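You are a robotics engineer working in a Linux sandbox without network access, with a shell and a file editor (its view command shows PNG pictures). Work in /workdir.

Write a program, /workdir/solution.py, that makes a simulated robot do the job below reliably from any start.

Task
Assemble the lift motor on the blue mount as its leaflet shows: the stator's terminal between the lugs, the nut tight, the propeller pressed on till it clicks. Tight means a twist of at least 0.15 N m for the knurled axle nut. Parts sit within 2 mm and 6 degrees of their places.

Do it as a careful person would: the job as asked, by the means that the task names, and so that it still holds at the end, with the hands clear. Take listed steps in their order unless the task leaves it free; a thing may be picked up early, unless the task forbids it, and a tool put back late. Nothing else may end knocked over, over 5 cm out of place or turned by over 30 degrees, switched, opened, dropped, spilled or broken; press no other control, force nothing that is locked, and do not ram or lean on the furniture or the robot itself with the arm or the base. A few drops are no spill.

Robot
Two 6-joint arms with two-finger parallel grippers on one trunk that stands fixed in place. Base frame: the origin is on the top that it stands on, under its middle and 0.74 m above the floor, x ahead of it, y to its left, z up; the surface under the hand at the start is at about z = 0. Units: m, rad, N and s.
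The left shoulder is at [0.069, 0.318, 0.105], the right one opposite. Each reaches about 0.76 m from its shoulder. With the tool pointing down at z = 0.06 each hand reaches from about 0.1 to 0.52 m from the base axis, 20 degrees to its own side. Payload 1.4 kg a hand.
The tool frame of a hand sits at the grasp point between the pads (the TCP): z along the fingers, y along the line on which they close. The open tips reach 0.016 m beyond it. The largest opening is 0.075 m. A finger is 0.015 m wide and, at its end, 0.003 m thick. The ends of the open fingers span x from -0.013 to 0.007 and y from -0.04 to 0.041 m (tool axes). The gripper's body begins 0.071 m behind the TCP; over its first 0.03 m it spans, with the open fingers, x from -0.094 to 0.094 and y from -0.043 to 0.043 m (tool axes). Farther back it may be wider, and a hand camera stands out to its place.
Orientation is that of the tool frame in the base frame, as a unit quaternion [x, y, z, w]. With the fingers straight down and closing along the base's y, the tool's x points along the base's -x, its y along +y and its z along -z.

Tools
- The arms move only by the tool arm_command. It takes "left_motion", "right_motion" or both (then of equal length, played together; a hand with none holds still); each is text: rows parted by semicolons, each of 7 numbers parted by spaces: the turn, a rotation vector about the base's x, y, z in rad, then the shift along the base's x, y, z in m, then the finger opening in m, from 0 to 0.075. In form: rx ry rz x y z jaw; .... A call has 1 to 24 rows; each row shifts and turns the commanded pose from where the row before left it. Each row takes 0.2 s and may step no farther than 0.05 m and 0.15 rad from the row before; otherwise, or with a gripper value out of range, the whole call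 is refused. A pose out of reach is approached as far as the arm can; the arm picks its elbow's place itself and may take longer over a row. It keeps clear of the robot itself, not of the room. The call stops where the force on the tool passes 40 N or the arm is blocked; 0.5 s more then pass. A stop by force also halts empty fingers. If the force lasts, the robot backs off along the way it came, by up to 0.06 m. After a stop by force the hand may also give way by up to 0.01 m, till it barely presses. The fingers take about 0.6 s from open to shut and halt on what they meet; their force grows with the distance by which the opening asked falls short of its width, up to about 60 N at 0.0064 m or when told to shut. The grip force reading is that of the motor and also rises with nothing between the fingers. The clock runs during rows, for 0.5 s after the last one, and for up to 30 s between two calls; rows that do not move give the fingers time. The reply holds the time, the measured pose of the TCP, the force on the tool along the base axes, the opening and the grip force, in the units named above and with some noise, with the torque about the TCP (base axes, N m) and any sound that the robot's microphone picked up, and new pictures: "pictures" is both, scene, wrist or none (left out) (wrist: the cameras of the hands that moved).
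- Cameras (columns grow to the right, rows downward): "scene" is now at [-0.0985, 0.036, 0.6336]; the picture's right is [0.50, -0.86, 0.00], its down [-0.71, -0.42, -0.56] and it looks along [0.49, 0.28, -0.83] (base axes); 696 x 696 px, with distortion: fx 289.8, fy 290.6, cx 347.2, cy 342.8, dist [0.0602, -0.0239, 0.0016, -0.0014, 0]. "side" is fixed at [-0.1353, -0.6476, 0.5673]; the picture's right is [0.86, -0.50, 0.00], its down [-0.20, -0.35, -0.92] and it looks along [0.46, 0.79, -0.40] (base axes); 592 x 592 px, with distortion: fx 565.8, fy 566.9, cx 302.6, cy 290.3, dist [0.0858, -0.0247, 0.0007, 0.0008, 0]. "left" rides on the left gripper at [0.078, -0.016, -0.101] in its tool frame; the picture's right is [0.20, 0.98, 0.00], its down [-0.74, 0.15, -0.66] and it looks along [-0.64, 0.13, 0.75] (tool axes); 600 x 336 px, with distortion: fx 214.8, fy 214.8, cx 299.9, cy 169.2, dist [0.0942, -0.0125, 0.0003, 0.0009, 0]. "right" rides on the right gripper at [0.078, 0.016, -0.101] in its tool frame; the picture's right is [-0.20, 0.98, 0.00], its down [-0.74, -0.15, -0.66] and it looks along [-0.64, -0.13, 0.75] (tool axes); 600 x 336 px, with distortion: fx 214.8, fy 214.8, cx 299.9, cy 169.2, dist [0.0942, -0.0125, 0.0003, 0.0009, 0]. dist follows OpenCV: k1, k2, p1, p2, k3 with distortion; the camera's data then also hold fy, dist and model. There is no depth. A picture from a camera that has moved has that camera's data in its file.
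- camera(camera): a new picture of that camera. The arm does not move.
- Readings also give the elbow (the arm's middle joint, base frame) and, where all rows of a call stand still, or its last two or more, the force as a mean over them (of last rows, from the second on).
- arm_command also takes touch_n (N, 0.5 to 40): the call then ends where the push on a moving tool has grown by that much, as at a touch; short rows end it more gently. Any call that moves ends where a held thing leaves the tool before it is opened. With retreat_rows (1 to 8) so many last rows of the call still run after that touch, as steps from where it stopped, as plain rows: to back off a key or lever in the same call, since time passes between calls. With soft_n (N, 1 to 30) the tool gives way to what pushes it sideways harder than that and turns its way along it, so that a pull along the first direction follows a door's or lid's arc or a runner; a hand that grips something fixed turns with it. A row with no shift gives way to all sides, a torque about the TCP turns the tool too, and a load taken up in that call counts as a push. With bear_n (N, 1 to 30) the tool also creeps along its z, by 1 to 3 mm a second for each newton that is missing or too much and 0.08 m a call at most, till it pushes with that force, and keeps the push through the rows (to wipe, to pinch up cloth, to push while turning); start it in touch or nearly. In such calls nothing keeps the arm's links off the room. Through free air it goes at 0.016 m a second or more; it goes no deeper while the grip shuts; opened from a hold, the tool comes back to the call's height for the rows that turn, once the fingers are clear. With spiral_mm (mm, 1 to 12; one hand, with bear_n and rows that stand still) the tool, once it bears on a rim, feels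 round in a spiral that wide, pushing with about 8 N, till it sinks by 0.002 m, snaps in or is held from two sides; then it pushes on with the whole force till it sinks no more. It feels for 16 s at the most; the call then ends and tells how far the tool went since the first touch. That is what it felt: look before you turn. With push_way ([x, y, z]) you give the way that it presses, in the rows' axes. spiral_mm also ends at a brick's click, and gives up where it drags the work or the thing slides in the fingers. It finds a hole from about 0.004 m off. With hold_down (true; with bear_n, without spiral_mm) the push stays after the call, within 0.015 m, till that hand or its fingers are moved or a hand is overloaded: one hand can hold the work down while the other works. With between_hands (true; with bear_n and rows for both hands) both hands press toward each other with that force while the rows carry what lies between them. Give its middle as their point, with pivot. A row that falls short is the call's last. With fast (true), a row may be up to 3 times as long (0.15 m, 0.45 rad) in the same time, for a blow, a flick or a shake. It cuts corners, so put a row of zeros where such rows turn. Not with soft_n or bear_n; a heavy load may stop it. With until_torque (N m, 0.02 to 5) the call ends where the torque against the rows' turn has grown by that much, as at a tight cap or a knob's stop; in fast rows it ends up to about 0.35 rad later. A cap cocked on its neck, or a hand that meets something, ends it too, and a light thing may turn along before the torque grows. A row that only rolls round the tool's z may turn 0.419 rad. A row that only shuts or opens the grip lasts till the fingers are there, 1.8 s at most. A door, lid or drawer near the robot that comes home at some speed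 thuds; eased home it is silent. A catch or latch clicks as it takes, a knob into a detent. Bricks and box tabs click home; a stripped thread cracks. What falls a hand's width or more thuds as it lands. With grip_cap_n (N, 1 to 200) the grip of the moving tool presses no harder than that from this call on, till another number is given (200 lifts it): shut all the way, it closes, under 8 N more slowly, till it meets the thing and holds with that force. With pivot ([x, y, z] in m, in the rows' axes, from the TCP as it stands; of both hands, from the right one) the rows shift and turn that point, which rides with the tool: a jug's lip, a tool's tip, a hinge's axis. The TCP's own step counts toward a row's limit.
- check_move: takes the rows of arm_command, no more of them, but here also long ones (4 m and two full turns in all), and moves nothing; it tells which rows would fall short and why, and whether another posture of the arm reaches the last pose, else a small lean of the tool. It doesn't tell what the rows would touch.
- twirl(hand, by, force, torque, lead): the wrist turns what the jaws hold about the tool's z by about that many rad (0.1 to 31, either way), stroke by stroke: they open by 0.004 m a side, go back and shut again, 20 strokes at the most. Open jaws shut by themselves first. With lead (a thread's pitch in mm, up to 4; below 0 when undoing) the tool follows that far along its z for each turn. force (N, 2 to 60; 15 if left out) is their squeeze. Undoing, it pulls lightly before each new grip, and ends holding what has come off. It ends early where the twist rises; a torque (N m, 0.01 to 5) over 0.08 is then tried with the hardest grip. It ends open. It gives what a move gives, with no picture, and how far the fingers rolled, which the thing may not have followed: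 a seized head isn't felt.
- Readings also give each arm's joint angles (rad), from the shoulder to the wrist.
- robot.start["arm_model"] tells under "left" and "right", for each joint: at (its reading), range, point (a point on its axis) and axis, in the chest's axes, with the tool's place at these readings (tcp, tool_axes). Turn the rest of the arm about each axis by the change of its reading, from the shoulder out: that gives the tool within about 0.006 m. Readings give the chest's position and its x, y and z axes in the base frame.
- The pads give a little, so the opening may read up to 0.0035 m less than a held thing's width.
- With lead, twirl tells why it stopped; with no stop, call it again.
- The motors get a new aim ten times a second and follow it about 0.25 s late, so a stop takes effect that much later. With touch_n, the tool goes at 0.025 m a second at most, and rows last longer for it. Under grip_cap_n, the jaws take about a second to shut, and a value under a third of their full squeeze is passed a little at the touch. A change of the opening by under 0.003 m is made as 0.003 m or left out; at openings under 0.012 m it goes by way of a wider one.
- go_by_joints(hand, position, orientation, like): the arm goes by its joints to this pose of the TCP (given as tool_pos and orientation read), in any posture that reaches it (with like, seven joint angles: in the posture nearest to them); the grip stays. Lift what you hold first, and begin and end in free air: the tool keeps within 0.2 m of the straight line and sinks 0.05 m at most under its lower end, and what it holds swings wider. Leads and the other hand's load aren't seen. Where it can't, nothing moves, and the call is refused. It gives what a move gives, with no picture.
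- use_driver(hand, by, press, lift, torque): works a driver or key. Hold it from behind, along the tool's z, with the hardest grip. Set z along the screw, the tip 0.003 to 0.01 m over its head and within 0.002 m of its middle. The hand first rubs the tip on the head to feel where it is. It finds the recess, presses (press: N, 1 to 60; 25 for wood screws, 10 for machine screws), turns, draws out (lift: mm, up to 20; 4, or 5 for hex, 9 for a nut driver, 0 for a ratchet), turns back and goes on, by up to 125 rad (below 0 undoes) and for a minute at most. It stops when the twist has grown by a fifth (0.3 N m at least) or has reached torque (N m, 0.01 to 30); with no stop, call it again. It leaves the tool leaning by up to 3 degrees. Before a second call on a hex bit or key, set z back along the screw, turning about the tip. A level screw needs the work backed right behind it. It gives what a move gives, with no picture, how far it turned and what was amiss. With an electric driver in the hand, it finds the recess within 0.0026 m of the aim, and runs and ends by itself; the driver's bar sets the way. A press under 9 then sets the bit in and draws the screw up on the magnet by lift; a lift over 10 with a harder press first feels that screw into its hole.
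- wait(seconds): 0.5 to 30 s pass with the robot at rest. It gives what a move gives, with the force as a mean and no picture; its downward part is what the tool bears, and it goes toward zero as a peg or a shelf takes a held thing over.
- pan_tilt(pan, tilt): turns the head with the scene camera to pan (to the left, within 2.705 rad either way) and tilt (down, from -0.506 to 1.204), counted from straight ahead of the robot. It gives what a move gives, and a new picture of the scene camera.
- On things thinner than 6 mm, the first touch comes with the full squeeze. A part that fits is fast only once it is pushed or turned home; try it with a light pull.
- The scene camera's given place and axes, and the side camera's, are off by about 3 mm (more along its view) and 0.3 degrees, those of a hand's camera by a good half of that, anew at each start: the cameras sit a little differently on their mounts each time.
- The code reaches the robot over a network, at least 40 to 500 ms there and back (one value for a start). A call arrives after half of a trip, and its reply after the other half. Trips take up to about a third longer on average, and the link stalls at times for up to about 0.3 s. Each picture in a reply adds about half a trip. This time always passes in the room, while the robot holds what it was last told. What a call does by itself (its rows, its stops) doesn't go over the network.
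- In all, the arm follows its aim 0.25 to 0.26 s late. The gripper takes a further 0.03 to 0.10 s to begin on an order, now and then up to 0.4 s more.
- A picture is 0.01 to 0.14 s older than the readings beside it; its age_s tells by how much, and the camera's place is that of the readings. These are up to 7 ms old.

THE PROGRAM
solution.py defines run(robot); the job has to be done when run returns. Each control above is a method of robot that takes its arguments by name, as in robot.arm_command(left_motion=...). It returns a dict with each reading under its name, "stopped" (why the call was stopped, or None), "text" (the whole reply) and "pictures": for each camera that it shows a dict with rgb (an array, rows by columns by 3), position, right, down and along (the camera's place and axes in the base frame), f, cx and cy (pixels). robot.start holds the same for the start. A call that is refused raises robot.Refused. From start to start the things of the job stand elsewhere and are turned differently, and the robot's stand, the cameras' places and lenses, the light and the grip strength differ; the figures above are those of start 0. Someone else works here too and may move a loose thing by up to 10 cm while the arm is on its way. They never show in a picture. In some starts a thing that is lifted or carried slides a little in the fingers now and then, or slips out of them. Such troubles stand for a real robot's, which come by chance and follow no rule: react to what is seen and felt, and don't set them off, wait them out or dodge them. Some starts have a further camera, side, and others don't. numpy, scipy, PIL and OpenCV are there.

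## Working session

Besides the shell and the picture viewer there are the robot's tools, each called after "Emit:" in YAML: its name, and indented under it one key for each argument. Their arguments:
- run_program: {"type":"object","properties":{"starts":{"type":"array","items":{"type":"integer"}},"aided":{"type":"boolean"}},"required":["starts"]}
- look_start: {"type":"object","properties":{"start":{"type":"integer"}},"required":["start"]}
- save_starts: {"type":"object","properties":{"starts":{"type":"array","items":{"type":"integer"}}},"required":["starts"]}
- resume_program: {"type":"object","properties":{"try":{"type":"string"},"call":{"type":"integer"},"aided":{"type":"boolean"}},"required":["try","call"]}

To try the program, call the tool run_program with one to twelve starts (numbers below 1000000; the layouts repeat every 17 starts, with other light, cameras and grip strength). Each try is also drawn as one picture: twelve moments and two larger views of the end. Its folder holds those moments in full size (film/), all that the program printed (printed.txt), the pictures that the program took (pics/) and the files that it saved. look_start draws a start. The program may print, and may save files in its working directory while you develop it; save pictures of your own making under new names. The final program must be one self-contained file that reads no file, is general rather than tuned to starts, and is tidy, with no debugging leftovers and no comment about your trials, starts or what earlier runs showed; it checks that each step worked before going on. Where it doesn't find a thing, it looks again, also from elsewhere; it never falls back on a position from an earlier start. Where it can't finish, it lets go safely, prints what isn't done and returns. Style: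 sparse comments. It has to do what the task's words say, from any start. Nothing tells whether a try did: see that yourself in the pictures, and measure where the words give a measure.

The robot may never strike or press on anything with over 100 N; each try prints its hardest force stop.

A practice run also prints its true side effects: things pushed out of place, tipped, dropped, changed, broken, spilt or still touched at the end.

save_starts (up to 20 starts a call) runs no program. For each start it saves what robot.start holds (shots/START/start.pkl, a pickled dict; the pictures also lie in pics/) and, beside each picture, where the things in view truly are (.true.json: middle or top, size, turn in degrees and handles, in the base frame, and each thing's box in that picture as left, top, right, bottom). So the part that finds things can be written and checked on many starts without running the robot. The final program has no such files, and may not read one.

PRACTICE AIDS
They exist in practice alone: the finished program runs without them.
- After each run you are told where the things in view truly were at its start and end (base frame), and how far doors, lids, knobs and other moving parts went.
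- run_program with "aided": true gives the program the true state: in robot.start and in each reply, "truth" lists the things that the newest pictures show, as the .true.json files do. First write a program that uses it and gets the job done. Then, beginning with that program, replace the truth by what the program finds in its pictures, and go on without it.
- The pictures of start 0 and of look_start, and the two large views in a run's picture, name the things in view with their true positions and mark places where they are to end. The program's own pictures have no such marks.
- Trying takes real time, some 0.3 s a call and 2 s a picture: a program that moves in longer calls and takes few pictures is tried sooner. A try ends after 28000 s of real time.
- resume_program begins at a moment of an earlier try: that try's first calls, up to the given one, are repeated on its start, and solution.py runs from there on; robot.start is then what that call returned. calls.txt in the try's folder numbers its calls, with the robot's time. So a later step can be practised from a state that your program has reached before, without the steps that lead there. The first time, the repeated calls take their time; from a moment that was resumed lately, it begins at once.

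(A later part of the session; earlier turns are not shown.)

```bash
cd /workdir/dev; sed -n 400,790p p8_job.py
```

```text
        R, self.heading = plan
        found, held = self.straddle(found, R)
        arm.grip(0)
        note("grip", arm.gap)
        if not self.grips():
            raise Mishap("the fingers didn't close on it")
        held.top[1], self.visited = arm.middle, []
        self.held, self.felt = held, self.over_axle(found)
        if not self.over_axle(found):
            self.taken = found, heading_of(R)
        if shape in (BEARING, SPACER):
            self.pegs.append([*found.top[:2], 0.007, 0.024])
        self.regard(arm.look())

    def lift(self):
        arm, found = self.arm, self.last_seen
        if self.step.shape in (BEARING, SPACER):
            # Pulled straight off its peg, it can take the light board along.
            arm.twist_off(0.012)
        p, R = arm.pose()
        if self.step.shape is PROPELLER and not self.over_axle(found):
            # A blade may lie under the mount's flange.
            offset = (found.top - self.mount.centre) * [1, 1, 0]
            away = offset - found.way * np.clip(offset @ found.way, -0.14, 0.14)
            if norm(away) < 0.06:
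                p = p + UP * 0.006
                self.move(arm, p, R, step=0.004)
                p = p + away * (0.068 / norm(away) - 1)
                self.move(arm, p, R, step=0.01)
        self.move(arm, p + UP * 0.02, R, step=0.007, rest=0)

    def upright(self):
        """The tool's axes that hold the part upright and turned as the leaflet shows."""
        R = attitude(self.heading, 0)
        R = tilted(R @ self.held.axis).T @ R
        return R if self.held.way is None else rot(UP * self.misturn(R @ self.held.way)) @ R

    def misturn(self, way):
        return wrap(self.mount.yaw + np.pi - bearing_of(way), np.pi if self.step.shape is PROPELLER else 2 * np.pi)

    def gauge(self):
        """The held part's foot from the mount's middle, and how far the arm's own figure for it is off."""
        view = self.sight()
        self.regard(view)
        p, R = self.arm.tool(view)
        foot = p + R @ self.foot()
        note(" foot", view.support, foot - self.mount.centre, (R @ self.held.axis)[:2], true(self.step.shape, Place(foot)))
        return foot - self.mount.centre, foot - self.foot_point()

    def foot_point(self):
        p, R = self.arm.pose()
        return p + R @ self.foot()

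    def carry(self, foot, **options):
        R = self.upright()
        self.move(self.arm, self.mount.centre + foot - R @ self.foot(), R, rest=2, **options)

    def aim(self, height, slack, aside=0.0):
        """Bring the held part over the axle, allowing for the arc on which the shoulder will lower it."""
        arm, fine = self.arm, slack < 0.001
        for count in range(9):
            foot, error = self.gauge()
            miss = UP * height + flat(arm.outward(self.mount.centre) + np.pi / 2) * aside - foot
            miss[2] *= not -0.0055 < miss[2] < 0.0045
            arc = arm.levers(self.foot_point())[:, 1]
            miss += fine * (arc / arc[2] - UP) * (foot[2] + miss[2] - self.step.entry)
            askew = norm(rotvec(self.upright() @ arm.pose()[1].T) * [1, 1, 1.7 * (self.held.way is not None)])
            if fine and askew > 0.06 and count < 3 or norm(miss[:2]) > 0.006 or abs(miss[2]) > 0.01:
                self.carry(foot + miss - error, step=0.01)
            elif norm(miss) > slack * (1 + count / 10):
                arm.nudge(self.foot_point(), miss)
            else:
                return error
        raise Mishap("it doesn't come to rest over the axle")

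    def sink(self, level, depth):
        """Lower the held part by the shoulder alone to `depth` below `level`. Tells whether it stands on something."""
        arm = self.arm
        start, heights = arm.q, [self.foot_point()[2]]
        for target in level - np.arange(0.003, depth + 0.012, 0.004):
            goal, lever = arm.q.copy(), arm.levers(self.foot_point())[2, 1]
            drop = max(heights[0] - target + lever * (goal[1] - start[1]), 0.001)
            goal[1] -= drop / lever
            arm.follow(np.linspace(arm.q, goal, 3 if heights[1:] else 3 + int(drop / 0.005))[1:], free=False)
            note(" enter", self.foot_point() - self.mount.centre - UP * level, arm.reading("ft_force") / 1000)
            heights.append(self.foot_point()[2])
            if not level - depth < heights[-1] < target + 0.009:
                break
        return abs(heights[-1] - heights[-2]) < 0.002

    def enter(self, error):
        """Lower the part onto its guide. Tells whether that took it."""
        step, arm, start = self.step, self.arm, self.arm.q
        enough = 0.012 if self.unsure else min(0.011 if step.shape.plain else 0.006, 0.7 * (step.entry - step.release))
        stands = self.sink(step.entry - error[2], enough)
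        depth = step.entry - self.gauge()[0][2]
        if depth > enough * 0.7 and not self.unsure:
            return True
        if stands and (step.entry == Mount.TIP or self.tries):
            # It stands on the axle's end, which tells how far from the camera it really is.
            ray = self.held.top - arm.lens_t - arm.lens_shift
            self.held.top += ray * (depth - 0.0007) / (arm.pose()[1] @ ray)[2]
            self.felt = True
        arm.follow([start], rest=2, free=False)
        return False

    def place(self):
        step, arm = self.step, self.arm
        R, clear = self.upright(), self.stack_top + 0.016
        self.travel(arm, self.mount.centre + UP * clear - R @ self.foot(), R)
        error = self.gauge()[1]
        for count in range(5):
            if self.unsure:
                self.enter(self.aim(step.entry + 0.013, 0.0015, aside=0.0055))
            elif not count and step.entry < self.stack_top:
                error = self.aim(clear, 0.003)
            if not count:
                self.carry(UP * (step.entry + 0.0075) - error, step=0.008)
            error = self.aim(step.entry + 0.007, 0.0007)
            if not self.unsure and self.enter(error):
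                break
        else:
            self.felt = False
            raise Mishap("it doesn't go onto the axle")
        for extra in (0, 0.005, 0.01):
            if self.foot_point()[2] + error[2] < step.release + 0.002:
                break
            self.carry(UP * (step.release - extra) - error, step=0.006, free=False)
            note(" lower", self.foot_point() + error - self.mount.centre, arm.reading("ft_force") / 1000)
        if step.shape is PROPELLER:
            self.click()
        self.let_go()

    def click(self):
        arm = self.arm
        for force in (14, 20, 26, 32, 32):
            arm.press(self.foot_point(), force)
            note(" press", self.foot_point() - self.mount.centre, arm.reading("ft_force") / 1000, arm.sounds)
            if force > 20 and not self.clicked:
                # The click can also come as the push eases.
                arm.relax()
            self.check_hold()
            if self.clicked:
                return
        raise Mishap("it doesn't click")

    def release(self):
        arm, opening = self.arm, 2 * self.step.shape.radius + 0.014
        arm.relax()
        for _ in range(3):
            arm.grip(opening)
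            if arm.gap > opening - 0.005:
                return
            # The fingers press on something round them: ease off, or it would hold the hand, and open higher up.
            arm.grip(arm.gap - 0.003)
            p, R = arm.pose()
            arm.move(p + UP * 0.01, R, rest=2, free=False)
        raise Mishap("the fingers don't open")

    def let_go(self):
        self.last_seen, self.held = self.held.moved(*self.arm.pose()), None
        self.release()
        p, R = self.arm.pose()
        self.move(self.arm, np.r_[p[:2], max(self.stack_top, self.last_seen.top[2]) + 0.04], R, step=0.012)

    def put_back(self):
        """Set the held part down where it was taken, or beside its peg."""
        taken, self.heading = self.taken
        foot = taken.top - UP * self.step.shape.height
        if self.step.shape in (BEARING, SPACER):
            foot += flat(bearing_of(self.mount.centre - foot)) * 0.025
        R = attitude(self.heading, 0)
        R = tilted(R @ self.held.axis).T @ R
        self.travel(self.arm, foot + UP * 0.008 - R @ self.foot(), R)
        self.sink(foot[2], 0.02)
        self.let_go()

    def turn_over(self, middle, axis, way):
        """Take a part that has tipped over, turn it toward upright and set it down. Returns roughly where."""
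        step, arm = self.step, self.arm
        self.scene()
        plan = self.planner(arm, Place(middle)).overturn(step, middle, axis, way, free_room(self.bench))
        if plan is None:
            raise Mishap("it lies out of reach")
        (p, R), (spot, turned) = plan
        arm.jaw = step.opening - 0.011 * (step.shape is PROPELLER)
        self.travel(arm, p - R[:, 2] * 0.015 + UP * 0.022, R)
        # The arm's errors are different when the hand leans far.
        view = arm.look()
        score, seen = match_pose([view], step.shape, middle, [(axis, way)], 0.018)[:2]
        if score > 0.7 * step.likeness:
            ray = (middle - view.t) / norm(middle - view.t)
            p = p + np.cross(ray, np.cross(seen - middle, ray))
        note("again", score, p - plan[0][0])
        arm.move(p, R, step=0.008, rest=2, free=False)
        note("reach", arm.pose()[0] - p, (arm.look(), true(step.shape, Place(middle)))[1], middle)
        arm.relax()
        arm.grip(0)
        note("grip", arm.gap)
        if arm.gap < 1.4 * step.shape.radius:
            arm.missed.append((p, R))
            raise Mishap("the fingers didn't close on it")
        self.move(arm, p + UP * 0.025, R, step=0.008, rest=0)
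        height = self.cruising_height(arm) + max(step.shape.radius - 0.015, 0)
        self.move(arm, np.r_[p[:2], height], attitude(heading_of(R), 0.1))
        self.move(arm, np.r_[spot[:2], height], attitude(heading_of(turned), 0))
        self.move(arm, spot + UP * 0.035, turned)
        self.last_seen = Place(spot)
        note("carried", arm.gap, (arm.look(), true(step.shape, Place(spot)))[1])
        if arm.gap < step.shape.radius:
            raise Mishap("it slipped out of the fingers")
        arm.move(spot - UP * 0.007, turned, step=0.006, rest=2, free=False)
        note("down", arm.pose()[0] - spot, arm.reading("ft_force") / 1000)
        self.release()
        self.move(arm, spot + UP * 0.045, turned, step=0.012)
        return self.last_seen

    def stand_up(self, guess):
        """Look at a part that may have tipped over, and turn it till it stands. Returns where, or None."""
        shape, changes, turned = self.step.shape, self.changes(), False
        for _ in range(7):
            view = self.hover(guess, ROLLS[3:-3:2])
            if view is None:
                return None
            views, on_mount = [view, *self.rolled(view)], norm((guess.top - self.mount.centre)[:2]) < 0.06
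            poses = [how_it_lies(views, shape, np.r_[guess.top[:2], z]) for z in (0.016, 0.04)[:1 + on_mount]]
            score, middle, axis, way = max(poses, key=lambda pose: pose[0])
            note("lies", score, middle, np.degrees(np.arccos(np.clip(axis[2], -1, 1))), np.degrees(bearing_of(axis)), true(shape, Place(middle)))
            likeness = self.step.likeness * np.clip(1.05 - 0.05 * self.tries - turned, 0.8, 1)
            screw = shape is NUT and norm((self.mount.screws() - middle)[:, :2], axis=1).min() < 0.012
            if score < likeness or screw or self.over_axle(Place(middle)) and middle[2] < self.step.seat:
                return None
            if shape in REVERSIBLE and axis[2] < 0:
                axis = -axis
            moved, guess = norm((middle - guess.top)[:2]), Place(middle + UP * shape.height / 2, UP, way)
            if moved < 0.024:
                if axis[2] > 0.96:
                    return guess
                change = changes[norm(BENCH - middle[:2], axis=-1) < 0.02].max(initial=0)
                note("new", float(change))
                if change < (0.1 if shape.radius < 0.015 else 0.03) and score < likeness + 0.15 and not turned:
                    # What was there before the fall is something else.
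                    return None
                guess, turned = self.turn_over(middle, axis, way), True
        raise Mishap("it doesn't stay upright")

    def resists(self):
        """Whether the held nut stands a steady twist. The arm's own friction can end a stroke too."""
        for _ in range(3):
            p, R = self.arm.pose()
            self.arm.move(p, rot(-0.08 * UP) @ R, twist=0.025, rest=3, free=False)
            note(" twist", self.arm.reading("moment")[2], rotvec(self.arm.pose()[1] @ R.T)[2])
            if self.arm.reading("moment")[2] < 0.24:
                return False
        return True

    def tighten(self, nut):
        """Screw the nut down stroke by stroke."""
        step, arm, swing = self.step, self.by_reach(nut.top)[0], 1.1
        self.use(arm)
        R = attitude(arm.outward(nut.top) + swing, 0)
        nut = self.straddle(nut, R)[0]
        for _ in range(36):
            low = nut.top[2] < step.top + 0.003
            arm.grip(0)
            if not self.grips():
                raise Mishap("the fingers didn't close on it")
            p, turned = arm.pose()
            easy = arm.move(p - UP * 0.0005, rot(-2 * swing * UP) @ turned, twist=0.04 if low else 0.13, free=False,
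                            until_torque=0.22)
            note("stroke", nut.top - self.mount.centre, arm.q[5], arm.reading("moment")[2], arm.reading("ft_force") / 1000, easy)
            tight = low and not easy and self.resists()
            self.release()
            if tight:
                return self.rise(arm)
            self.move(arm, p, R, rest=2)
            nut = self.settle(nut, R, 0, 0.003)[0]
        raise Mishap("it doesn't come tight")

    def examine(self):
        """The part on the axle, or None if it isn't there."""
        step, seen = self.step, self.last_seen
        if not seen or norm((seen.top - self.mount.centre)[:2]) > 0.012:
            return None
        arm, found, sighted = self.arm, None, False
        above = self.mount.centre + UP * max(self.cruising_height(arm), step.top + 0.04)
        for count, roll in enumerate((0, 0, 0.8, -0.8)):
            if count or norm((arm.pose()[0] - above)[:2]) > 0.02:
                heading = arm.outward(above) + roll
                self.travel(arm, above - flat(arm.outward(above)) * 0.01 * count, attitude(heading, 0.1))
            with suppress(Mishap):
                found, sighted = self.on_axle(self.sight(), Place(UP * step.top, UP, seen.way)) or found, True
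            # The spacer's plain outline can seem too high from one side.
            if found and (step.shape is not SPACER or found.top[2] < step.top + 0.003):
                break
        if not sighted:
            raise Mishap("the mount isn't in sight")
        return found

    def fit(self):
        """Work on the present step, from wherever it was left, until the part is seen in its place."""
        step = self.step
        if self.held and self.tries % 3 == 2:
            self.put_back()
        for _ in range(3):
            if not self.held:
                found = self.examine()
                if found and step.shape is NUT and found.top[2] < step.release + NUT.height + 0.002:
                    return self.tighten(found)
                if found and (self.clicked if step.shape is PROPELLER else found.top[2] < step.top + 0.003):
                    if found.way is None or abs(self.misturn(found.way)) < 0.08:
                        return
                self.take(found or self.find())
                if self.clicked:
                    self.carry(self.foot_point() - self.mount.centre, free=False)
                    self.let_go()
                    continue
                self.lift()
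            self.place()
        raise Mishap("it doesn't sit in its place")

    def recover(self):
        self.arm.relax()
        with suppress(Mishap):
            self.check_hold()
        if self.held and self.clicked:
            self.let_go()
        if not self.held and self.arm.gap < self.step.opening - 0.004:
            self.arm.grip(self.step.opening)
        self.rise(self.arm)

    def assemble(self):
        self.find_mount()
        with suppress(Mishap):
            self.clear_away()
        self.scene()
        for arm in self.by_reach(self.mount.centre):
            with suppress(Mishap):
                self.use(arm)
        for step in STEPS:
            self.last_seen, self.left.sounds, self.right.sounds = None, set(), set()
            self.before.setdefault(step.shape, self.bench)
            for self.tries in range(12):
                try:
                    note("==", step.shape.name, self.tries)
                    if self.tries > 1:
                        self.fallen.add(step.shape)
                    if self.tries:
                        self.recover()
                    self.fit()
                    break
                except (Mishap, np.linalg.LinAlgError, self.robot.Refused) as mishap:
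                    note("MISHAP", mishap)
                    reason = mishap
            else:
                raise Trouble(f"{step.shape.name}: {reason}")
            self.done.append(step)

    def withdraw(self):
        """Leave the hands empty and clear of the work."""
        with suppress(Mishap, self.robot.Refused):
            if self.held:
                self.put_back()
        for arm in self.arms:
            with suppress(Mishap, self.robot.Refused):
                if self.held and arm is self.arm:
                    self.let_go()
                self.park(arm)


def run(robot):
    robot = Spy(robot)  # debug
    job = Job(robot)
    JOB[:] = [job]  # debug
    try:
        job.assemble()
        print("The lift motor is assembled.")
    except Exception as trouble:
        import traceback; traceback.print_exc()  # debug
        print(f"Not done: {', '.join(step.shape.name for step in STEPS[len(job.done):])} ({trouble}).")
    finally:  # debug
        dump(robot)  # debug
    job.withdraw()
```

```bash
cd /workdir/dev; cat p1_core.py p2_arm.py
```

```text
"""Assemble the lift motor: bearing, spacer, bearing, stator, bell, nut, propeller."""
import functools
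import itertools
import re
from contextlib import suppress

import cv2
import numpy as np
from scipy.ndimage import map_coordinates, uniform_filter1d
from scipy.optimize import least_squares
from scipy.spatial.transform import Rotation

UP = np.array([0.0, 0.0, 1.0])
DOWN = np.diag([-1.0, 1.0, -1.0])
OPEN = 0.075
norm = np.linalg.norm
# A finger's corners in tool axes, with y counted outward from its pad.
FINGER = np.array([(x, y, z) for z, back, thick in ((0.0165, -0.004, 0.003), (-0.015, -0.022, 0.010),
                                                    (-0.04, -0.05, 0.021), (-0.054, -0.092, 0.027),
                                                    (-0.075, -0.092, 0.027))
                   for x in (0.0075, back) for y in (0, thick)])
# The underside of the gripper's body, and the camera.
HAND = np.array([(x, y, -0.071) for x in np.linspace(-0.094, 0.02, 5) for y in (-0.043, 0, 0.043)]
                + [(x, y, z) for x, z in ((0.06, -0.09), (0.094, -0.085), (0.11, -0.105)) for y in (-0.035, 0, 0.035)])


class Mishap(Exception):
    """Something went wrong that is worth another try."""


class Trouble(Exception):
    """The job can't go on."""


def rot(vector):
    return cv2.Rodrigues(np.asarray(vector, float))[0]


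def rotvec(matrix):
    return Rotation.from_matrix(matrix).as_rotvec()


def wrap(angle, period=2 * np.pi):
    return (angle + period / 2) % period - period / 2


def flat(angle):
    return np.stack([np.cos(angle), np.sin(angle), 0 * angle], -1)


def bearing_of(vector):
    return np.arctan2(vector[1], vector[0])


def attitude(heading, pitch):
    """Tool axes: the camera faces `heading` and the fingers lean that way by `pitch`."""
    return rot(heading * UP) @ rot([0, -pitch, 0]) @ DOWN


def heading_of(R):
    return bearing_of(np.cross(R[:, 1], UP))


def tilted(axis):
    """The least turn that takes the vertical to this axis."""
    return rot(np.cross(UP, axis) / np.sinc(np.arccos(min(axis[2], 1.0)) / np.pi))


def fingers(gap):
    return [(FINGER + [0, gap / 2, 0]) * [1, side, 1] for side in (1, -1)]


def hand_points(gap):
    return np.concatenate([HAND] + [np.linspace(finger[:-4], finger[4:], 4).reshape(-1, 3) for finger in fingers(gap)])


def sample(image, uv):
    if image.ndim == 3:
        return np.stack([sample(layer, uv) for layer in np.moveaxis(image, 2, 0)], -1)
    return map_coordinates(image, [uv[..., 1], uv[..., 0]], order=1, mode="nearest")


def blur(image, sigma):
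    return cv2.GaussianBlur(image, (0, 0), sigma)


class Chain:
    """Kinematics of one arm."""

    def __init__(self, start, side):
        model = start["arm_model"][side]
        self.used = [i for i, axis in enumerate(model["axis"]) if norm(axis) > 0.5]
        chest = np.array(start["chest position"])
        self.at = np.array(model["at"])[self.used]
        self.limits = np.array(model["range"])[self.used]
        self.points = np.array(model["point"])[self.used] + chest
        axes = np.array(model["axis"])[self.used]
        self.axes = axes / norm(axes, axis=1)[:, None]
        self.tcp = np.array(model["tcp"]) + chest
        self.tool = Rotation.from_matrix(np.array(model["tool_axes"]).T).as_matrix()

    def links(self, q):
        R, t, axes, points = np.eye(3), np.zeros(3), [], []
        for axis, point, angle in zip(self.axes, self.points, q - self.at):
            axes.append(R @ axis)
            points.append(R @ point + t)
            R = R @ rot(axis * angle)
            t = points[-1] - R @ point
        return R @ self.tcp + t, R @ self.tool, np.array(axes), np.array(points)

    def pose(self, q):
        return self.links(q)[:2]

    def jacobian(self, q, point=None):
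        p, _, axes, points = self.links(q)
        return np.vstack([np.cross(axes, (p if point is None else point) - points).T, axes.T])

    def solve(self, p, R, q):
        for _ in range(30):
            here, turned, axes, points = self.links(q)
            miss = np.r_[p - here, rotvec(R @ turned.T)]
            if np.abs(miss).max() < 3e-5:
                return q
            J = np.vstack([np.cross(axes, here - points).T, axes.T])
            step = np.linalg.solve(J.T @ J + 1e-5 * np.eye(6), J.T @ miss)
            q = q + step * min(1.0, 0.5 / np.abs(step).max())
        return None

    def loads(self, q):
        """Rough gravity torque on each joint, in N m."""
        p, _, axes, points = self.links(q)
        masses = [(2, 1.4, (points[1] + points[2]) / 2), (3, 1.0, (points[2] + 2 * points[3]) / 3),
                  (5, 0.9, (points[5] + p) / 2 + (points[5] - p) * 0.4)]
        torque = np.zeros(6)
        for n, mass, centre in masses:
            torque[:n] += (np.cross(centre - points[:n], -9.81 * mass * UP) * axes[:n]).sum(1)
        return torque


class View:
    """A picture and the camera that took it."""

    def __init__(self, picture):
        self.rgb = picture["rgb"]
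        self.t = np.array(picture["position"], float)
        axes = np.array([picture["right"], picture["down"], picture["along"]]).T
        self.R = Rotation.from_matrix(axes).as_matrix()
        self.K = np.array([[picture["f"], 0, picture["cx"]],
                           [0, picture.get("fy", picture["f"]), picture["cy"]], [0, 0, 1]])
        self.dist = np.array(picture.get("dist", np.zeros(5)), float)
        self.hidden = np.zeros(self.rgb.shape[:2], np.float32)
        self.cache = {}

    def project(self, points):
        local = (np.asarray(points) - self.t) @ self.R
        depth = np.maximum(local[..., 2], 1e-3)
        x, y = local[..., 0] / depth, local[..., 1] / depth
        r2 = np.minimum(x * x + y * y, 3.0)
        k1, k2, p1, p2, k3 = self.dist
        gain = 1 + r2 * (k1 + r2 * (k2 + r2 * k3))
        u = x * gain + 2 * p1 * x * y + p2 * (r2 + 2 * x * x)
        v = y * gain + p1 * (r2 + 2 * y * y) + 2 * p2 * x * y
        return np.stack([u * self.K[0, 0] + self.K[0, 2], v * self.K[1, 1] + self.K[1, 2]], -1)

    def rays(self, uv):
        plain = cv2.undistortPoints(np.array(uv, float).reshape(-1, 1, 2), self.K, self.dist).reshape(-1, 2)
        return np.c_[plain, np.ones(len(plain))] @ self.R.T

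    def shows(self, uv, margin=4):
        height, width = self.rgb.shape[:2]
        return ((uv[..., 0] > margin) & (uv[..., 0] < width - 1 - margin) & (uv[..., 1] > margin)
                & (uv[..., 1] < height - 1 - margin) & (sample(self.hidden, uv) < 0.5))

    def hide(self, points):
        """Mark the outline of a convex body as hiding what lies behind it."""
        cv2.fillConvexPoly(self.hidden, cv2.convexHull(self.project(points).round().astype(np.int32)), 1.0)


class Arm:
    """One arm. Poses are true ones: the readings plus errors learnt from views of the mount."""
    # Six joint offsets, the sag of three joints under load, and a shift of the whole arm.
    ERROR_SPREAD = np.array([0.04] * 6 + [0.002, 0.003, 0.008] + [0.004, 0.004, 0.001])
    STIFFNESS = np.array([80, 80, 80, 10, 10, 10])
    # The offset of the commanded pose, each joint's bias, and the share by which its friction is off.
    DRIVE_SPREAD = np.repeat([0.002, 0.004, 0.003, 0.15], [3, 3, 6, 6])
    DRIVE_DRIFT = np.repeat([0.0002, 0, 0.0007, 0.003], [3, 3, 6, 6])
    SCATTER = np.array([0.004, 0.006, 0.007, 0.005, 0.004, 0.008])

    def __init__(self, robot, side):
        self.robot, self.side = robot, side
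        self.chain = Chain(robot.start, side)
        self.base = self.chain.points[0] * [1, 1, 0]
        self.read(robot.start)
        self.jaw = OPEN
        self.command = self.q
        self.bias, self.friction = np.zeros(6), np.ones(6)
        self.doubt = np.diag(self.DRIVE_SPREAD ** 2)
        self.errors = np.zeros(12)
        self.sightings, self.missed = [], []
        self.lens_shift = np.zeros(3)
        self.middle = 0.0
        self.sounds = set()
        view = View(robot.start["pictures"][side])
        self.lens_R = self.chain.tool.T @ view.R
        self.lens_t = self.chain.tool.T @ (view.t - self.reading("tool_pos"))
        self.lens_readings = [self.lens_t]

    def reading(self, name):
        return np.array(self.reply[f"{self.side}_{name}"])

    def read(self, reply):
        self.reply = reply
        self.q = self.reading("joint angles")[self.chain.used]

    @property
    def gap(self):
        return float(self.reading("finger_gap"))

    def bent(self, q):
        return q + self.errors[:6] + np.r_[0, self.errors[6:9], 0, 0] * self.chain.loads(q)

    def pose(self, q=None):
        p, R = self.chain.pose(self.bent(self.q if q is None else q))
        return p + self.errors[9:], R

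    def eye(self, q=None):
        p, R = self.pose(q)
        return p + R @ (self.lens_t + self.lens_shift), R @ self.lens_R

    def tool(self, view):
        """The tool's pose that goes with a view's."""
        R = view.R @ self.lens_R.T
        return view.t - R @ (self.lens_t + self.lens_shift), R

    def learn(self, view, point, weight):
        """Fit the errors to one more view. `weight` tells how well its pose is known, taken about `point`."""
        self.sightings.append((view.q, view.t, view.R, point, weight))

        def residuals(errors):
            self.errors, misses = errors, []
            for q, t, R, pivot, weight in self.sightings:
                eye, axes = self.eye(q)
                turn = axes @ R.T
                misses.append(weight @ np.r_[eye + turn @ (pivot - t) - pivot, rotvec(turn)])
            return np.concatenate(misses)

        self.errors = refine(residuals, self.errors, np.zeros(12), self.ERROR_SPREAD, 1.0, robust=False)[0]

    def outward(self, p):
        return bearing_of(p - self.base)

    def solve(self, p, R, seed=None):
        """Motor angles for a true pose, or None if it is out of reach."""
        if seed is None:
            seed = self.chain.at.copy()
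            seed[0] += self.chain.axes[0, 2] * wrap(self.outward(p) - self.outward(self.chain.tcp))
            seed[5] = self.chain.axes[5, 2] * wrap(heading_of(R) - self.outward(p))
        true = self.chain.solve(p - self.errors[9:], R, seed)
        if true is None:
            return None
        q = true - (self.bent(true) - true)
        return q if self.slack(q) > 0 else None

    def slack(self, q):
        low, high = self.chain.limits.T
        return min((q - low).min() - 0.05, (high - q).min() - 0.05, q[2] - 0.25)

    def lean(self, p, R, seed=None):
        """Like solve, but lets the fingers lean outward as far as it takes."""
        axis = np.cross(flat(self.outward(p)), UP)
        for angle in np.arange(0, 1.0, 0.04):
            q = self.solve(p, rot(axis * angle) @ R, seed)
            if q is not None:
                return q
        raise Mishap(f"the {self.side} arm can't reach {p.round(3)}")

    def band(self, q):
        """How far each joint trails its command through friction."""
        shoulder = 0.004 + 0.0025 * abs(self.chain.loads(q)[1])
        return self.friction * [0.005, shoulder, 0.017, 0.012, 0.0098, 0.012]

    def adapt(self, lead, moved):
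        """Kalman filter on where the joints that moved have come to rest."""
        to_joints, trail = np.linalg.inv(self.chain.jacobian(self.q)), lead * self.band(self.q)
        H = np.c_[to_joints, np.eye(6), np.diag(trail)][moved]
        gain = self.doubt @ H.T @ np.linalg.inv(H @ self.doubt @ H.T + np.diag(self.SCATTER[moved] ** 2))
        change = gain @ np.clip(self.command - self.q - self.bias - trail, -0.025, 0.025)[moved]
        self.doubt += np.diag(self.DRIVE_DRIFT ** 2) - gain @ H @ self.doubt
        self.command = self.command - to_joints @ change[:6]
        self.bias += change[6:12]
        self.friction *= 1 + change[12:]

    def send(self, commands, **options):
        rows = []
        p0, R0 = self.chain.pose(self.command)
        for command in commands:
            p1, R1 = self.chain.pose(command)
            turn, shift = rotvec(R1 @ R0.T), p1 - p0
            n = int(max(norm(turn) / 0.148, norm(shift) / 0.049)) + 1
            rows += [" ".join(f"{v:.6f}" for v in [*turn / n, *shift / n, self.jaw])] * n
            p0, R0 = p1, R1
        for i in range(0, len(rows), 24):
            self.read(self.robot.arm_command(**{self.side + "_motion": "; ".join(rows[i:i + 24])}, **options))
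            self.sounds.update(re.findall("[a-z]+", str(self.reply.get("heard"))))
            if self.reply["stopped"] or "out of reach" in self.reply["text"]:
                self.command = self.q
                self.doubt[:6] = self.doubt[:, :6] = 0
                self.doubt[:6, :6] = np.diag(self.DRIVE_SPREAD[:6] ** 2)
                return False
        self.command = commands[-1]
        return True

    def follow(self, path, rest=1, free=True, **options):
        """Run through motor angles, leading each joint by its friction."""
        start = last = self.q
        lead = np.clip((self.command - start - self.bias) / self.band(start), -1, 1)
        commands = []
        for q in path:
            lead = np.where(np.abs(q - last) > 4e-4, np.sign(q - last), lead * 0.5)
            commands.append(q + self.bias + lead * self.band(q))
            last = q
        done = self.send(commands + commands[-1:] * rest, **options)
        if done and free and rest and np.abs(last - self.q).max() < 0.05:
            self.adapt(lead, (np.abs(lead) == 1) & (lead * (self.q - start) > -0.002))
        return done

    def line(self, p, R, step, twist):
        """Motor angles along a path that is straight unless it has to curve round the arm's base."""
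        p0, R0 = self.pose()
        a0, a1 = self.outward(p0), self.outward(p)
        r0, r1 = norm((p0 - self.base)[:2]), norm((p - self.base)[:2])
        rolls, tilts = [], []
        for angle, axes in ((a0, R0), (a1, R)):
            heading = heading_of(axes)
            rolls.append(wrap(heading - angle))
            tilts.append(rotvec(rot(-heading * UP) @ axes @ DOWN))
        swing = wrap(a1 - a0)
        length = norm([swing * (r0 + r1) / 2, r1 - r0, p[2] - p0[2]])
        turn = abs(swing + rolls[1] - rolls[0]) + norm(tilts[1] - tilts[0])
        n = int(max(length / step, turn / twist)) + 1
        path, q = [], self.q
        for s in np.arange(1, n + 1) / n:
            angle, shares = a0 + s * swing, np.array([1 - s, s])
            chord = np.sinc(swing / np.pi) / (shares * np.sinc(shares * swing / np.pi) / [r0, r1]).sum()
            point = self.base + flat(angle) * max(chord, min(r0, r1, 0.22)) + UP * (p0[2] + s * (p[2] - p0[2]))
            heading = angle + rolls[0] + s * (rolls[1] - rolls[0])
            q = self.lean(point, rot(heading * UP) @ rot(tilts[0] + s * (tilts[1] - tilts[0])) @ DOWN, q)
            path.append(q)
        return path

    def move(self, p, R, step=0.03, twist=0.13, **options):
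        return self.follow(self.line(np.asarray(p, float), R, step, twist), **options)

    def levers(self, point):
        """How far a point of the tool moves for each joint's turn."""
        return self.chain.jacobian(self.bent(self.q), point - self.errors[9:])[:3]

    def nudge(self, point, shift):
        """Shift a point of the tool a little, with few joints: the wrist's are the finest."""
        q, joints = self.q.copy(), [3, 4] if abs(shift[2]) < 0.002 else [1, 3, 4]
        q[joints] += np.linalg.solve(self.levers(point)[:len(joints), joints], shift[:len(joints)])
        return self.follow([q], rest=2)

    def twist_off(self, rise):
        """Rise while turning to and fro, so that the held part comes loose from what it sits on."""
        (p, R), path, swing = self.pose(), [self.q], min(0.2, 1.98 - abs(self.q[5]))
        for s in np.arange(1, 31) / 30:
            path.append(self.lean(p + UP * rise * s, rot(UP * swing * np.sin(6 * np.pi * s)) @ R, path[-1]))
        return self.follow(path[1:], free=False)

    def press(self, point, force):
        """Push straight down at a point of the tool."""
        give = -self.levers(point)[2] / self.STIFFNESS
        return self.follow([self.q + give * f for f in np.linspace(max(force - 6, 1), force, 3)], rest=2, free=False)

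    def relax(self):
        self.send([self.q + self.bias] * 2)

    def grip(self, opening):
        self.jaw = float(np.clip(opening, 0, OPEN))
        self.send([self.command] * 2)

    def look(self):
        view = View(self.robot.camera(camera=self.side)["pictures"][self.side])
        p, R = self.chain.pose(self.q)
        self.lens_readings.append(R.T @ (view.t - p))
        R = view.R @ self.lens_R.T
        self.q = view.q = self.chain.solve(view.t - R @ np.median(self.lens_readings, axis=0), R, self.q)
        return self.mask(view)

    def mask(self, view):
        view.t, view.R = self.lens_t + self.lens_shift, self.lens_R
        palm = np.array([(x, y, z) for x in (0.01, -0.05) for y in (-0.045, 0.045) for z in (-0.06, -0.1)])
        for body in fingers(self.gap) + [palm]:
            view.hide(np.maximum(body, [-0.045, -1, -1]))
        view.t, view.R = self.eye(view.q)
        return view
```

```bash
cd /workdir/dev; cat p5_part.py; cat p3_vis.py | head -150; cat /tmp/go.sh; cat e21.py; cat final.sh mk.sh
```

```text
class Place:
    """Where a part is: the middle of its top, its axis, and the way its terminal or blades point."""

    def __init__(self, top, axis=UP, way=None):
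        self.top, self.axis, self.way = top, axis, way

    def moved(self, p, R):
        return Place(p + R @ self.top, R @ self.axis, None if self.way is None else R @ self.way)

    def within(self, p, R):
        return self.moved(-R.T @ p, R.T)


def around(axis, angles):
    """Directions square to a nearly upright axis, by their bearings."""
    return flat(angles) @ tilted(axis).T


class Shape:
    """A turned part, known by the circles on which a colour ends.

    A circle is (colour, radius, depth below the top, +1 if the colour lies inside it or -1,
    and the arc that shows, in degrees from the side that faces the camera).
    tilt: how far it may lean where it lies. plain: its outline is too weak to tell its distance.
    """

    def __init__(self, name, radius, height, contrast, circles, tilt=0.01, plain=False):
        self.name, self.radius, self.height, self.contrast, self.circles = name, radius, height, contrast, circles
        self.tilt, self.plain = tilt, plain

    def edges(self, eye, top, axis):
        near = np.cross(np.cross(axis, eye - top), axis)
        near /= norm(near)
        for colour, radius, depth, sign, (first, last) in self.circles:
            angles = np.radians(np.linspace(first, last, max(3, int((last - first) * (radius + 0.004) * 7))))
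            angles = np.r_[angles, -angles]
            ways = np.outer(np.cos(angles), near) + np.outer(np.sin(angles), np.cross(axis, near))
            yield colour, ways * radius - axis * depth, np.cross(axis, ways), ways * sign

    def align(self, view, top, axis, reach):
        """The place, across the line of sight, where the circles match best."""
        shifts = np.stack(np.meshgrid(*[np.arange(-reach, reach + 1)] * 2), -1).reshape(-1, 1, 2)
        score, count = 0, 0
        for colour, points, tangents, outwards in self.edges(view.t, top, axis):
            uv, across = normals(view, top + points[::2], tangents[::2], outwards[::2])
            fall = contrast(tint(view, colour), uv - 1.5 * across + shifts, uv + 1.5 * across + shifts)
            score, count = score + np.arcsinh(fall / self.contrast).sum(1), count + len(uv)
        ray = view.rays(view.project(top) + shifts[score.argmax()])[0]
        return view.t + ray * ((top - view.t) @ axis) / (ray @ axis)

    def direction(self, view, top, axis, guess):
        return None

    def fit(self, view, guess, spread, tilt, reach):
        """The part's place and the share of its circles seen, from a guess good to `spread` and `tilt`."""
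        top, axis = guess.top, guess.axis
        sides = np.linalg.svd(axis[None])[2][1:]
        scale = np.linalg.cholesky(spread) if np.ndim(spread) == 2 else np.diag(spread)
        x = np.r_[np.linalg.solve(scale, self.align(view, top, axis, reach) - top), 0, 0, 0]
        for reach in (3, 2, 1.5):
            turn, rows, count = rot(x[3:5] @ sides), [], 0
            for colour, points, tangents, outwards in self.edges(view.t, top + scale @ x[:3], turn @ axis):
                uv, across = normals(view, top + scale @ x[:3] + points, tangents, outwards)
                found, fall = seek_edges(tint(view, colour), uv, across, reach)
                shown = view.shows(uv)
                rows.append(np.c_[points @ turn, found, across][shown & (fall > self.contrast / 2)])
                count += shown.sum()
            rows = np.concatenate(rows)

            def residuals(x):
                uv = view.project(top + scale @ x[:3] + rows[:, :3] @ rot(x[3:5] @ sides).T)
                return ((uv - rows[:, 3:5]) * rows[:, 5:]).sum(1) + x[5]

            x, _, r = refine(residuals, x, np.zeros(6), [1, 1, 1, tilt, tilt, 0.2], reach / 2.5)
        view.debug = (rows, r, x)
        top, axis = top + scale @ x[:3], rot(x[3:5] @ sides) @ axis
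        angle = self.direction(view, top, axis, None if guess.way is None else bearing_of(tilted(axis).T @ guess.way))
        place = Place(top, axis, None if angle is None else around(axis, angle))
        return place, (np.abs(r) < 0.6).sum() / max(count, 12)

    def locate(self, view, guess, rise, reach):
        """Like fit, for a part that lies loose and whose height is good to `rise`."""
        return self.fit(view, guess, [0.01, 0.01, rise], self.tilt, reach)


class Nut(Shape):
    RING = flat(np.linspace(0, 6, 12))

    def fit(self, view, guess, spread, tilt, reach):
        """The bell's hub has much the same outline, but a red rim."""
        found, share = super().fit(view, guess, spread, tilt, reach)
        rim = view.project(found.top + self.RING * 0.0105)
        return found, share * np.mean(sample(tint(view, "red") - 0.5 * tint(view, "light"), rim) < 0.05)

    def locate(self, view, guess, rise, reach):
        """Its steel can be as grey as what it lies on, so its dark bore counts too."""
        found, share = super().locate(view, guess, rise, reach)
        bore, top = (sample(tint(view, "light"), view.project(found.top + self.RING * r)) for r in (0.0015, 0.008))
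        return found, share + 0.5 * (0.6 - bore.mean() / (np.percentile(top, 20) + 1e-3))


class Stator(Shape):
    ANGLES = np.radians(np.arange(0, 360, 2))

    def terminal(self, view, top, axis):
        """Roughly which way the terminal points, or None if it doesn't show."""
        points = around(axis, self.ANGLES)[:, None] * np.linspace(0.031, 0.038, 4)[:, None] - axis * 0.020
        sight = view.t - top - points
        rises = np.linspace(0, 0.020, 6)[:, None, None, None]
        passes = norm(np.cross(points + sight * rises / (sight @ axis)[..., None], axis), axis=-1).min(0)
        uv = view.project(top + points)
        orange = sample(tint(view, "brass"), uv) > 0.2
        share = (orange & (passes > 0.027) & view.shows(uv)).mean(1)
        window = uniform_filter1d(share, 11, mode="wrap")
        if window.max() < 0.4:
            return None
        offsets = wrap(self.ANGLES - self.ANGLES[window.argmax()])
        return self.ANGLES[window.argmax()] + np.average(offsets, weights=share * (np.abs(offsets) < 0.3))

    def direction(self, view, top, axis, guess):
        """The bearing of the tooth that carries the terminal."""
        seen = self.terminal(view, top, axis)
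        guess = guess if seen is None else seen
        if guess is None:
            return None
        points = around(axis, self.ANGLES)[:, None] * np.array([[0.022], [0.0232]]) - axis * 0.0018
        copper = sample(tint(view, "red"), view.project(top + points)).mean(1)
        copper -= uniform_filter1d(copper, 15, mode="wrap")
        facing = np.maximum(np.cos(self.ANGLES - bearing_of(view.t - top)), 0) ** 2
        return guess + wrap(np.angle((copper * facing) @ np.exp(12j * self.ANGLES)) / 12 - guess, np.pi / 6)


class Propeller(Shape):
    """Known by the dark outline of its spinner."""
    DEPTHS = np.r_[0.022 * np.linspace(0.1, 1, 30) ** 2, np.linspace(0.024, 0.034, 6)]
    RADII = 0.0186 * (1 - (1 - np.minimum(DEPTHS / 0.022, 1)) ** 2) ** 0.6
    PROFILE = np.array([RADII, DEPTHS, np.arctan(np.gradient(RADII, DEPTHS))])

    def edges(self, eye, top, axis):
        yield from super().edges(eye, top, axis)
        near = np.cross(np.cross(axis, eye - top), axis)
        radius, depth, slope = self.PROFILE
        cosine = (radius - np.tan(slope) * ((eye - top) @ axis + depth)) / norm(near)
        keep = np.tile(np.abs(cosine) < 1, 2)
        angles = np.outer([1, -1], np.arccos(np.clip(cosine, -1, 1))).ravel()[keep, None]
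        radius, depth, slope = np.tile(self.PROFILE, 2)[:, keep, None]
        ways = (np.cos(angles) * near + np.sin(angles) * np.cross(axis, near)) / norm(near)
        points, outwards = ways * radius - axis * depth, ways * np.cos(slope) + axis * np.sin(slope)
        yield "dark", points, np.cross(outwards, top + points - eye), outwards

    def direction(self, view, top, axis, guess):
        """The bearing of the blades."""
        angles = guess + np.radians(np.arange(-30, 30.1, 0.5))
        along, across = np.meshgrid(np.outer([1, -1], np.linspace(0.045, 0.125, 12)), np.linspace(-1, 1, 9))
        across = across * np.interp(np.abs(along), [0.045, 0.07, 0.13], [0.017, 0.018, 0.008])
        points = (around(axis, angles)[:, None] * along.reshape(-1, 1)
                  + around(axis, angles + np.pi / 2)[:, None] * across.reshape(-1, 1))
        uv = view.project(top - axis * 0.028 + points)
        shown = view.shows(uv)
        dark = (shown * sample(tint(view, "dark"), uv)).sum(1) - 0.9 * 10
        dark /= shown.sum(1) + 10
        if np.ptp(dark) < 0.1:
            return guess
        return np.average(angles, weights=np.maximum(dark - dark.max() + 0.2 * np.ptp(dark), 0))


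WHOLE = (5, 175)
BEARING = Shape("bearing", 0.011, 0.007, 0.12, [("red", 0.00928, 0, 1, WHOLE), ("red", 0.00583, 0.00018, -1, WHOLE)])
SPACER = Shape("spacer", 0.007, 0.010, 0.10, [("brass", 0.00665, 0, 1, (95, 175)), ("brass", 0.0064, 0.01, 1, (5, 80)),
                                              ("brass", 0.00645, 0.005, 1, (84, 90))], plain=True)
STATOR = Stator("stator", 0.025, 0.022, 0.12, [("green", 0.02014, 0.0009, 1, WHOLE), ("light", 0.0174, 0, -1, WHOLE)])
BELL = Shape("bell", 0.029, 0.028, 0.12, [("red", 0.02926, 0.005, 1, (100, 175)), ("red", 0.02914, 0.0089, 1, (5, 75)),
                                          ("red", 0.0089, 0, -1, WHOLE)], tilt=0.12)
NUT = Nut("nut", 0.013, 0.019, 0.16, [("any", 0.00385, 0, -1, WHOLE), ("any", 0.0124, 0, 1, WHOLE),
                                      ("any", 0.0124, 0.0135, 1, (5, 70))], plain=True)
PROPELLER = Propeller("propeller", 0.019, 0.040, 0.14, [("dark", 0.0187, 0.040, 1, (5, 75))])


def tint(view, name):
    """A colour feature of the picture, white-balanced on its grey parts."""
    if "rgb" not in view.cache:
        rgb = view.rgb.astype(np.float32)
        pixels = rgb[::4, ::4].reshape(-1, 3)
        level = pixels.mean(1)
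        pale = pixels[(level > np.percentile(level, 45)) & (np.ptp(pixels, axis=1) < 0.3 * level)]
        pale = pale if len(pale) > 200 else pixels
        cast = np.median(pale / pale.mean(1, keepdims=True), axis=0)
        view.cache["rgb"] = rgb / (cast * np.percentile(pale.mean(1), 30))
    if name not in view.cache:
        r, g, b = np.moveaxis(blur(view.cache["rgb"], 0.6), 2, 0)
        level = (r + g + b) / 3
        view.cache[name] = {
            "light": lambda: level,
            "dark": lambda: -np.minimum(np.max([r, g, b], axis=0), 0.9),
            "blue": lambda: b - r,
            "red": lambda: r - (g + b) / 2,
            "green": lambda: g - r,
            "brass": lambda: (g - b) / (level + 0.3),
            "any": lambda: np.log(np.dstack([r, g, b]) + 0.2) / 1.7,
        }[name]()
    return view.cache[name]


def normals(view, points, tangents, outwards):
    uv = view.project(points)
    along = view.project(points + tangents * 1e-4) - uv
    across = np.c_[along[:, 1], -along[:, 0]] / (norm(along, axis=1)[:, None] + 1e-12)
    side = (across * (view.project(points + outwards * 1e-4) - uv)).sum(1)
    return uv, across * np.where(side < 0, -1, 1)[:, None]


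def contrast(image, inner, outer):
    """How far the image falls between two places; with several layers, how much it changes."""
    fall = sample(image, inner) - sample(image, outer)
    return norm(fall, axis=-1) if image.ndim == 3 else fall


def seek_edges(image, uv, across, reach):
    """The steepest fall of the image along each normal: its place and its height."""
    steps = np.arange(-reach - 1, reach + 1.01, 0.25)
    line = uv[:, None] + steps[None, :, None] * across[:, None]
    fall = contrast(image, line[:, :-8], line[:, 8:])
    best = fall.argmax(1)
    rows, k = np.arange(len(uv)), np.clip(best, 1, fall.shape[1] - 2)
    a, b, c = fall[rows, k - 1], fall[rows, k], fall[rows, k + 1]
    offset = steps[4 + k] + 0.25 * np.clip((a - c) / np.minimum(2 * (a - 2 * b + c), -1e-9), -1, 1)
    return uv + offset[:, None] * across, np.where(best == k, b, 0)


def refine(residuals, x, prior, spread, scale, robust=True, rounds=3):
    """Gauss-Newton. Returns the estimate, the information in the data, and the residuals."""
    weight = np.diag(1 / np.asarray(spread) ** 2)
    for _ in range(rounds):
        r = residuals(x)
        J = np.array([(residuals(x + d) - r) / 1e-5 for d in np.eye(len(x)) * 1e-5]).T
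        w = 1 / (1 + (r / scale) ** 2) ** 2 / (2 * scale) ** 2 if robust else np.full(len(r), scale ** -2)
        information = J.T @ (J * w[:, None])
        x = x - np.linalg.solve(information + weight, J.T @ (r * w) + weight @ (x - prior))
    return x, information, residuals(x)


class Mount:
    """The blue mount. Heights are above the bench."""
    HALF, PLATE_NEAR, PLATE_FAR = 0.050, 0.003, 0.0054
    SCREW, SCREW_TOP = 0.040, 0.01055
    FLANGE_R, FLANGE = 0.03115, 0.0301
    TIP = 0.0702

    def __init__(self, centre, yaw):
        self.centre, self.yaw = np.array([centre[0], centre[1], 0.0]), yaw
        self.tip = self.centre + UP * self.TIP

    def outline(self, eye):
        """Points on the borders of the blue area, with the way out of it."""
        points, outwards = [], []
        for way in flat(self.yaw + np.arange(4) * np.pi / 2):
            z = self.PLATE_NEAR if (eye - self.centre) @ way > self.HALF else self.PLATE_FAR
            for s in np.linspace(-0.04, 0.04, 27):
                points.append(way * self.HALF + np.cross(UP, way) * s + UP * z)
                outwards.append(way)
        for way in flat(self.yaw + np.radians(np.arange(-148, 149, 4))):
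            points.append(way * self.FLANGE_R + UP * self.FLANGE)
            outwards.append(-way)
        return np.array(points) + self.centre, np.array(outwards)

    def screws(self):
        corners = flat(self.yaw + np.pi / 4 + np.arange(4) * np.pi / 2)
        return self.centre + corners * self.SCREW * np.sqrt(2) + UP * self.SCREW_TOP

    def align(self, view, reach):
        """Turn the view so that the plate's outline lies roughly on the blue area."""
        blue = np.clip(tint(view, "blue") / (tint(view, "light") + 0.1) / 0.6, 0, 1)
        mask = np.full(blue.shape, 0, np.float32)
        corners = self.centre + flat(self.yaw + np.pi / 4 + np.arange(4) * np.pi / 2) * self.HALF * np.sqrt(2)
        rim = np.concatenate([np.linspace(corners[i - 1], corners[i], 6) for i in range(4)]) + UP * self.PLATE_FAR
        flange = self.centre + flat(np.arange(0, 6.28, 0.2)) * self.FLANGE_R + UP * self.FLANGE
        cv2.fillPoly(mask, [view.project(rim).round().astype(np.int32)], 1.0)
        cv2.fillPoly(mask, [view.project(flange).round().astype(np.int32)], 0.0)
        padded = cv2.copyMakeBorder(blue.astype(np.float32) - 0.3, *[reach] * 4, cv2.BORDER_CONSTANT, value=0)
        dv, du = np.unravel_index(cv2.matchTemplate(padded, mask, cv2.TM_CCORR).argmax(), (2 * reach + 1,) * 2)
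        uv = view.project(self.centre)
        seen, aimed = view.rays([uv + [du - reach, dv - reach], uv])
        view.R = rot(np.cross(seen / norm(seen), aimed / norm(aimed))) @ view.R

    def track(self, view, shift, turn):
        """Correct the view's pose against the mount, from a guess good to `shift` and `turn`."""
        pivot, t0, R0 = self.tip, view.t.copy(), view.R.copy()

        def place(x):
            view.R, view.t = rot(x[3:]) @ R0, pivot + x[:3] + rot(x[3:]) @ (t0 - pivot)

        self.align(view, int(np.clip(2000 * shift + 300 * turn, 8, 60)))
        x = np.r_[0.0, 0.0, 0.0, rotvec(view.R @ R0.T)]
        x[:3] = t0 - pivot - rot(x[3:]) @ (t0 - pivot)
        blue, light = tint(view, "blue"), tint(view, "light")
        pits = blur(light, 2.0) - blur(light, 0.5)
        grid = np.stack(np.meshgrid(*[np.arange(-2, 2.01, 0.2)] * 2), -1).reshape(-1, 2)
        for reach in (10, 6, 3, 2, 1.5):
            place(x)
            points, outwards = self.outline(view.t)
            uv, across = normals(view, points, np.cross(UP, outwards), outwards)
            found, fall = seek_edges(blue, uv, across, reach)
            beyond = found + 3 * across
            good = (view.shows(uv) & (fall > 0.16) & (sample(light, beyond) > (0.5 if reach > 3 else 0.38))
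                    & (np.abs(sample(blue, beyond)) < 0.2))
            heads, seen = [], []
            for screw in self.screws() if reach < 3 else []:
                near = view.project(screw) + grid
                depth = map_coordinates(pits, near.T[::-1], order=3, prefilter=False, mode="nearest")
                if view.shows(near).all() and depth.max() > 0.06 and np.abs(grid[depth.argmax()]).max() < 1.9:
                    heads.append(screw)
                    seen.append(near[depth.argmax()])

            def residuals(x):
                place(x)
                edges = ((view.project(points[good]) - found[good]) * across[good]).sum(1)
                dots = (view.project(np.reshape(heads, (-1, 3))) - np.reshape(seen, (-1, 2))).ravel()
                return np.r_[edges, dots, dots, dots, dots]

            x, information, r = refine(residuals, x, np.zeros(6), [shift] * 3 + [turn] * 3, max(0.5, reach / 4))
        doubt = np.linalg.inv(information + np.eye(6)) + np.diag([0.0005] * 3 + [0.003] * 3) ** 2
        view.weight = np.linalg.cholesky(np.linalg.inv(doubt)).T
        view.support = int((np.abs(r[:good.sum()]) < 0.6).sum())
        view.debug = (found[good], np.reshape(seen, (-1, 2)), r)
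        return view.support >= 27
#!/bin/sh
# go.sh exp "settings"
cd /workdir/dev; printf "\n$2\n" > /tmp/set.py; ./mk.sh rv.py $1 /tmp/set.py
def run(robot):
    robot = Spy(robot); job = revive_all(robot, RUN, CALL)
    job.fallen.add(job.step.shape)
    try: go_on(job, len(job.done))
    finally: dump(robot)
#!/bin/sh
cd /workdir/dev; cat p[0-9]*.py | grep -vE '^\s*note\(|# debug$|view\.debug' > ../solution.py; python -m py_compile ../solution.py; rm -rf ../__pycache__; awk 'length>120{print FILENAME": "FNR" long"}' ../solution.py; wc -l ../solution.py
#!/bin/sh
cd /workdir/dev; cat p[0-9]*.py dbg.py "$@" > ../solution.py; python -m py_compile ../solution.py; rm -rf ../__pycache__
```

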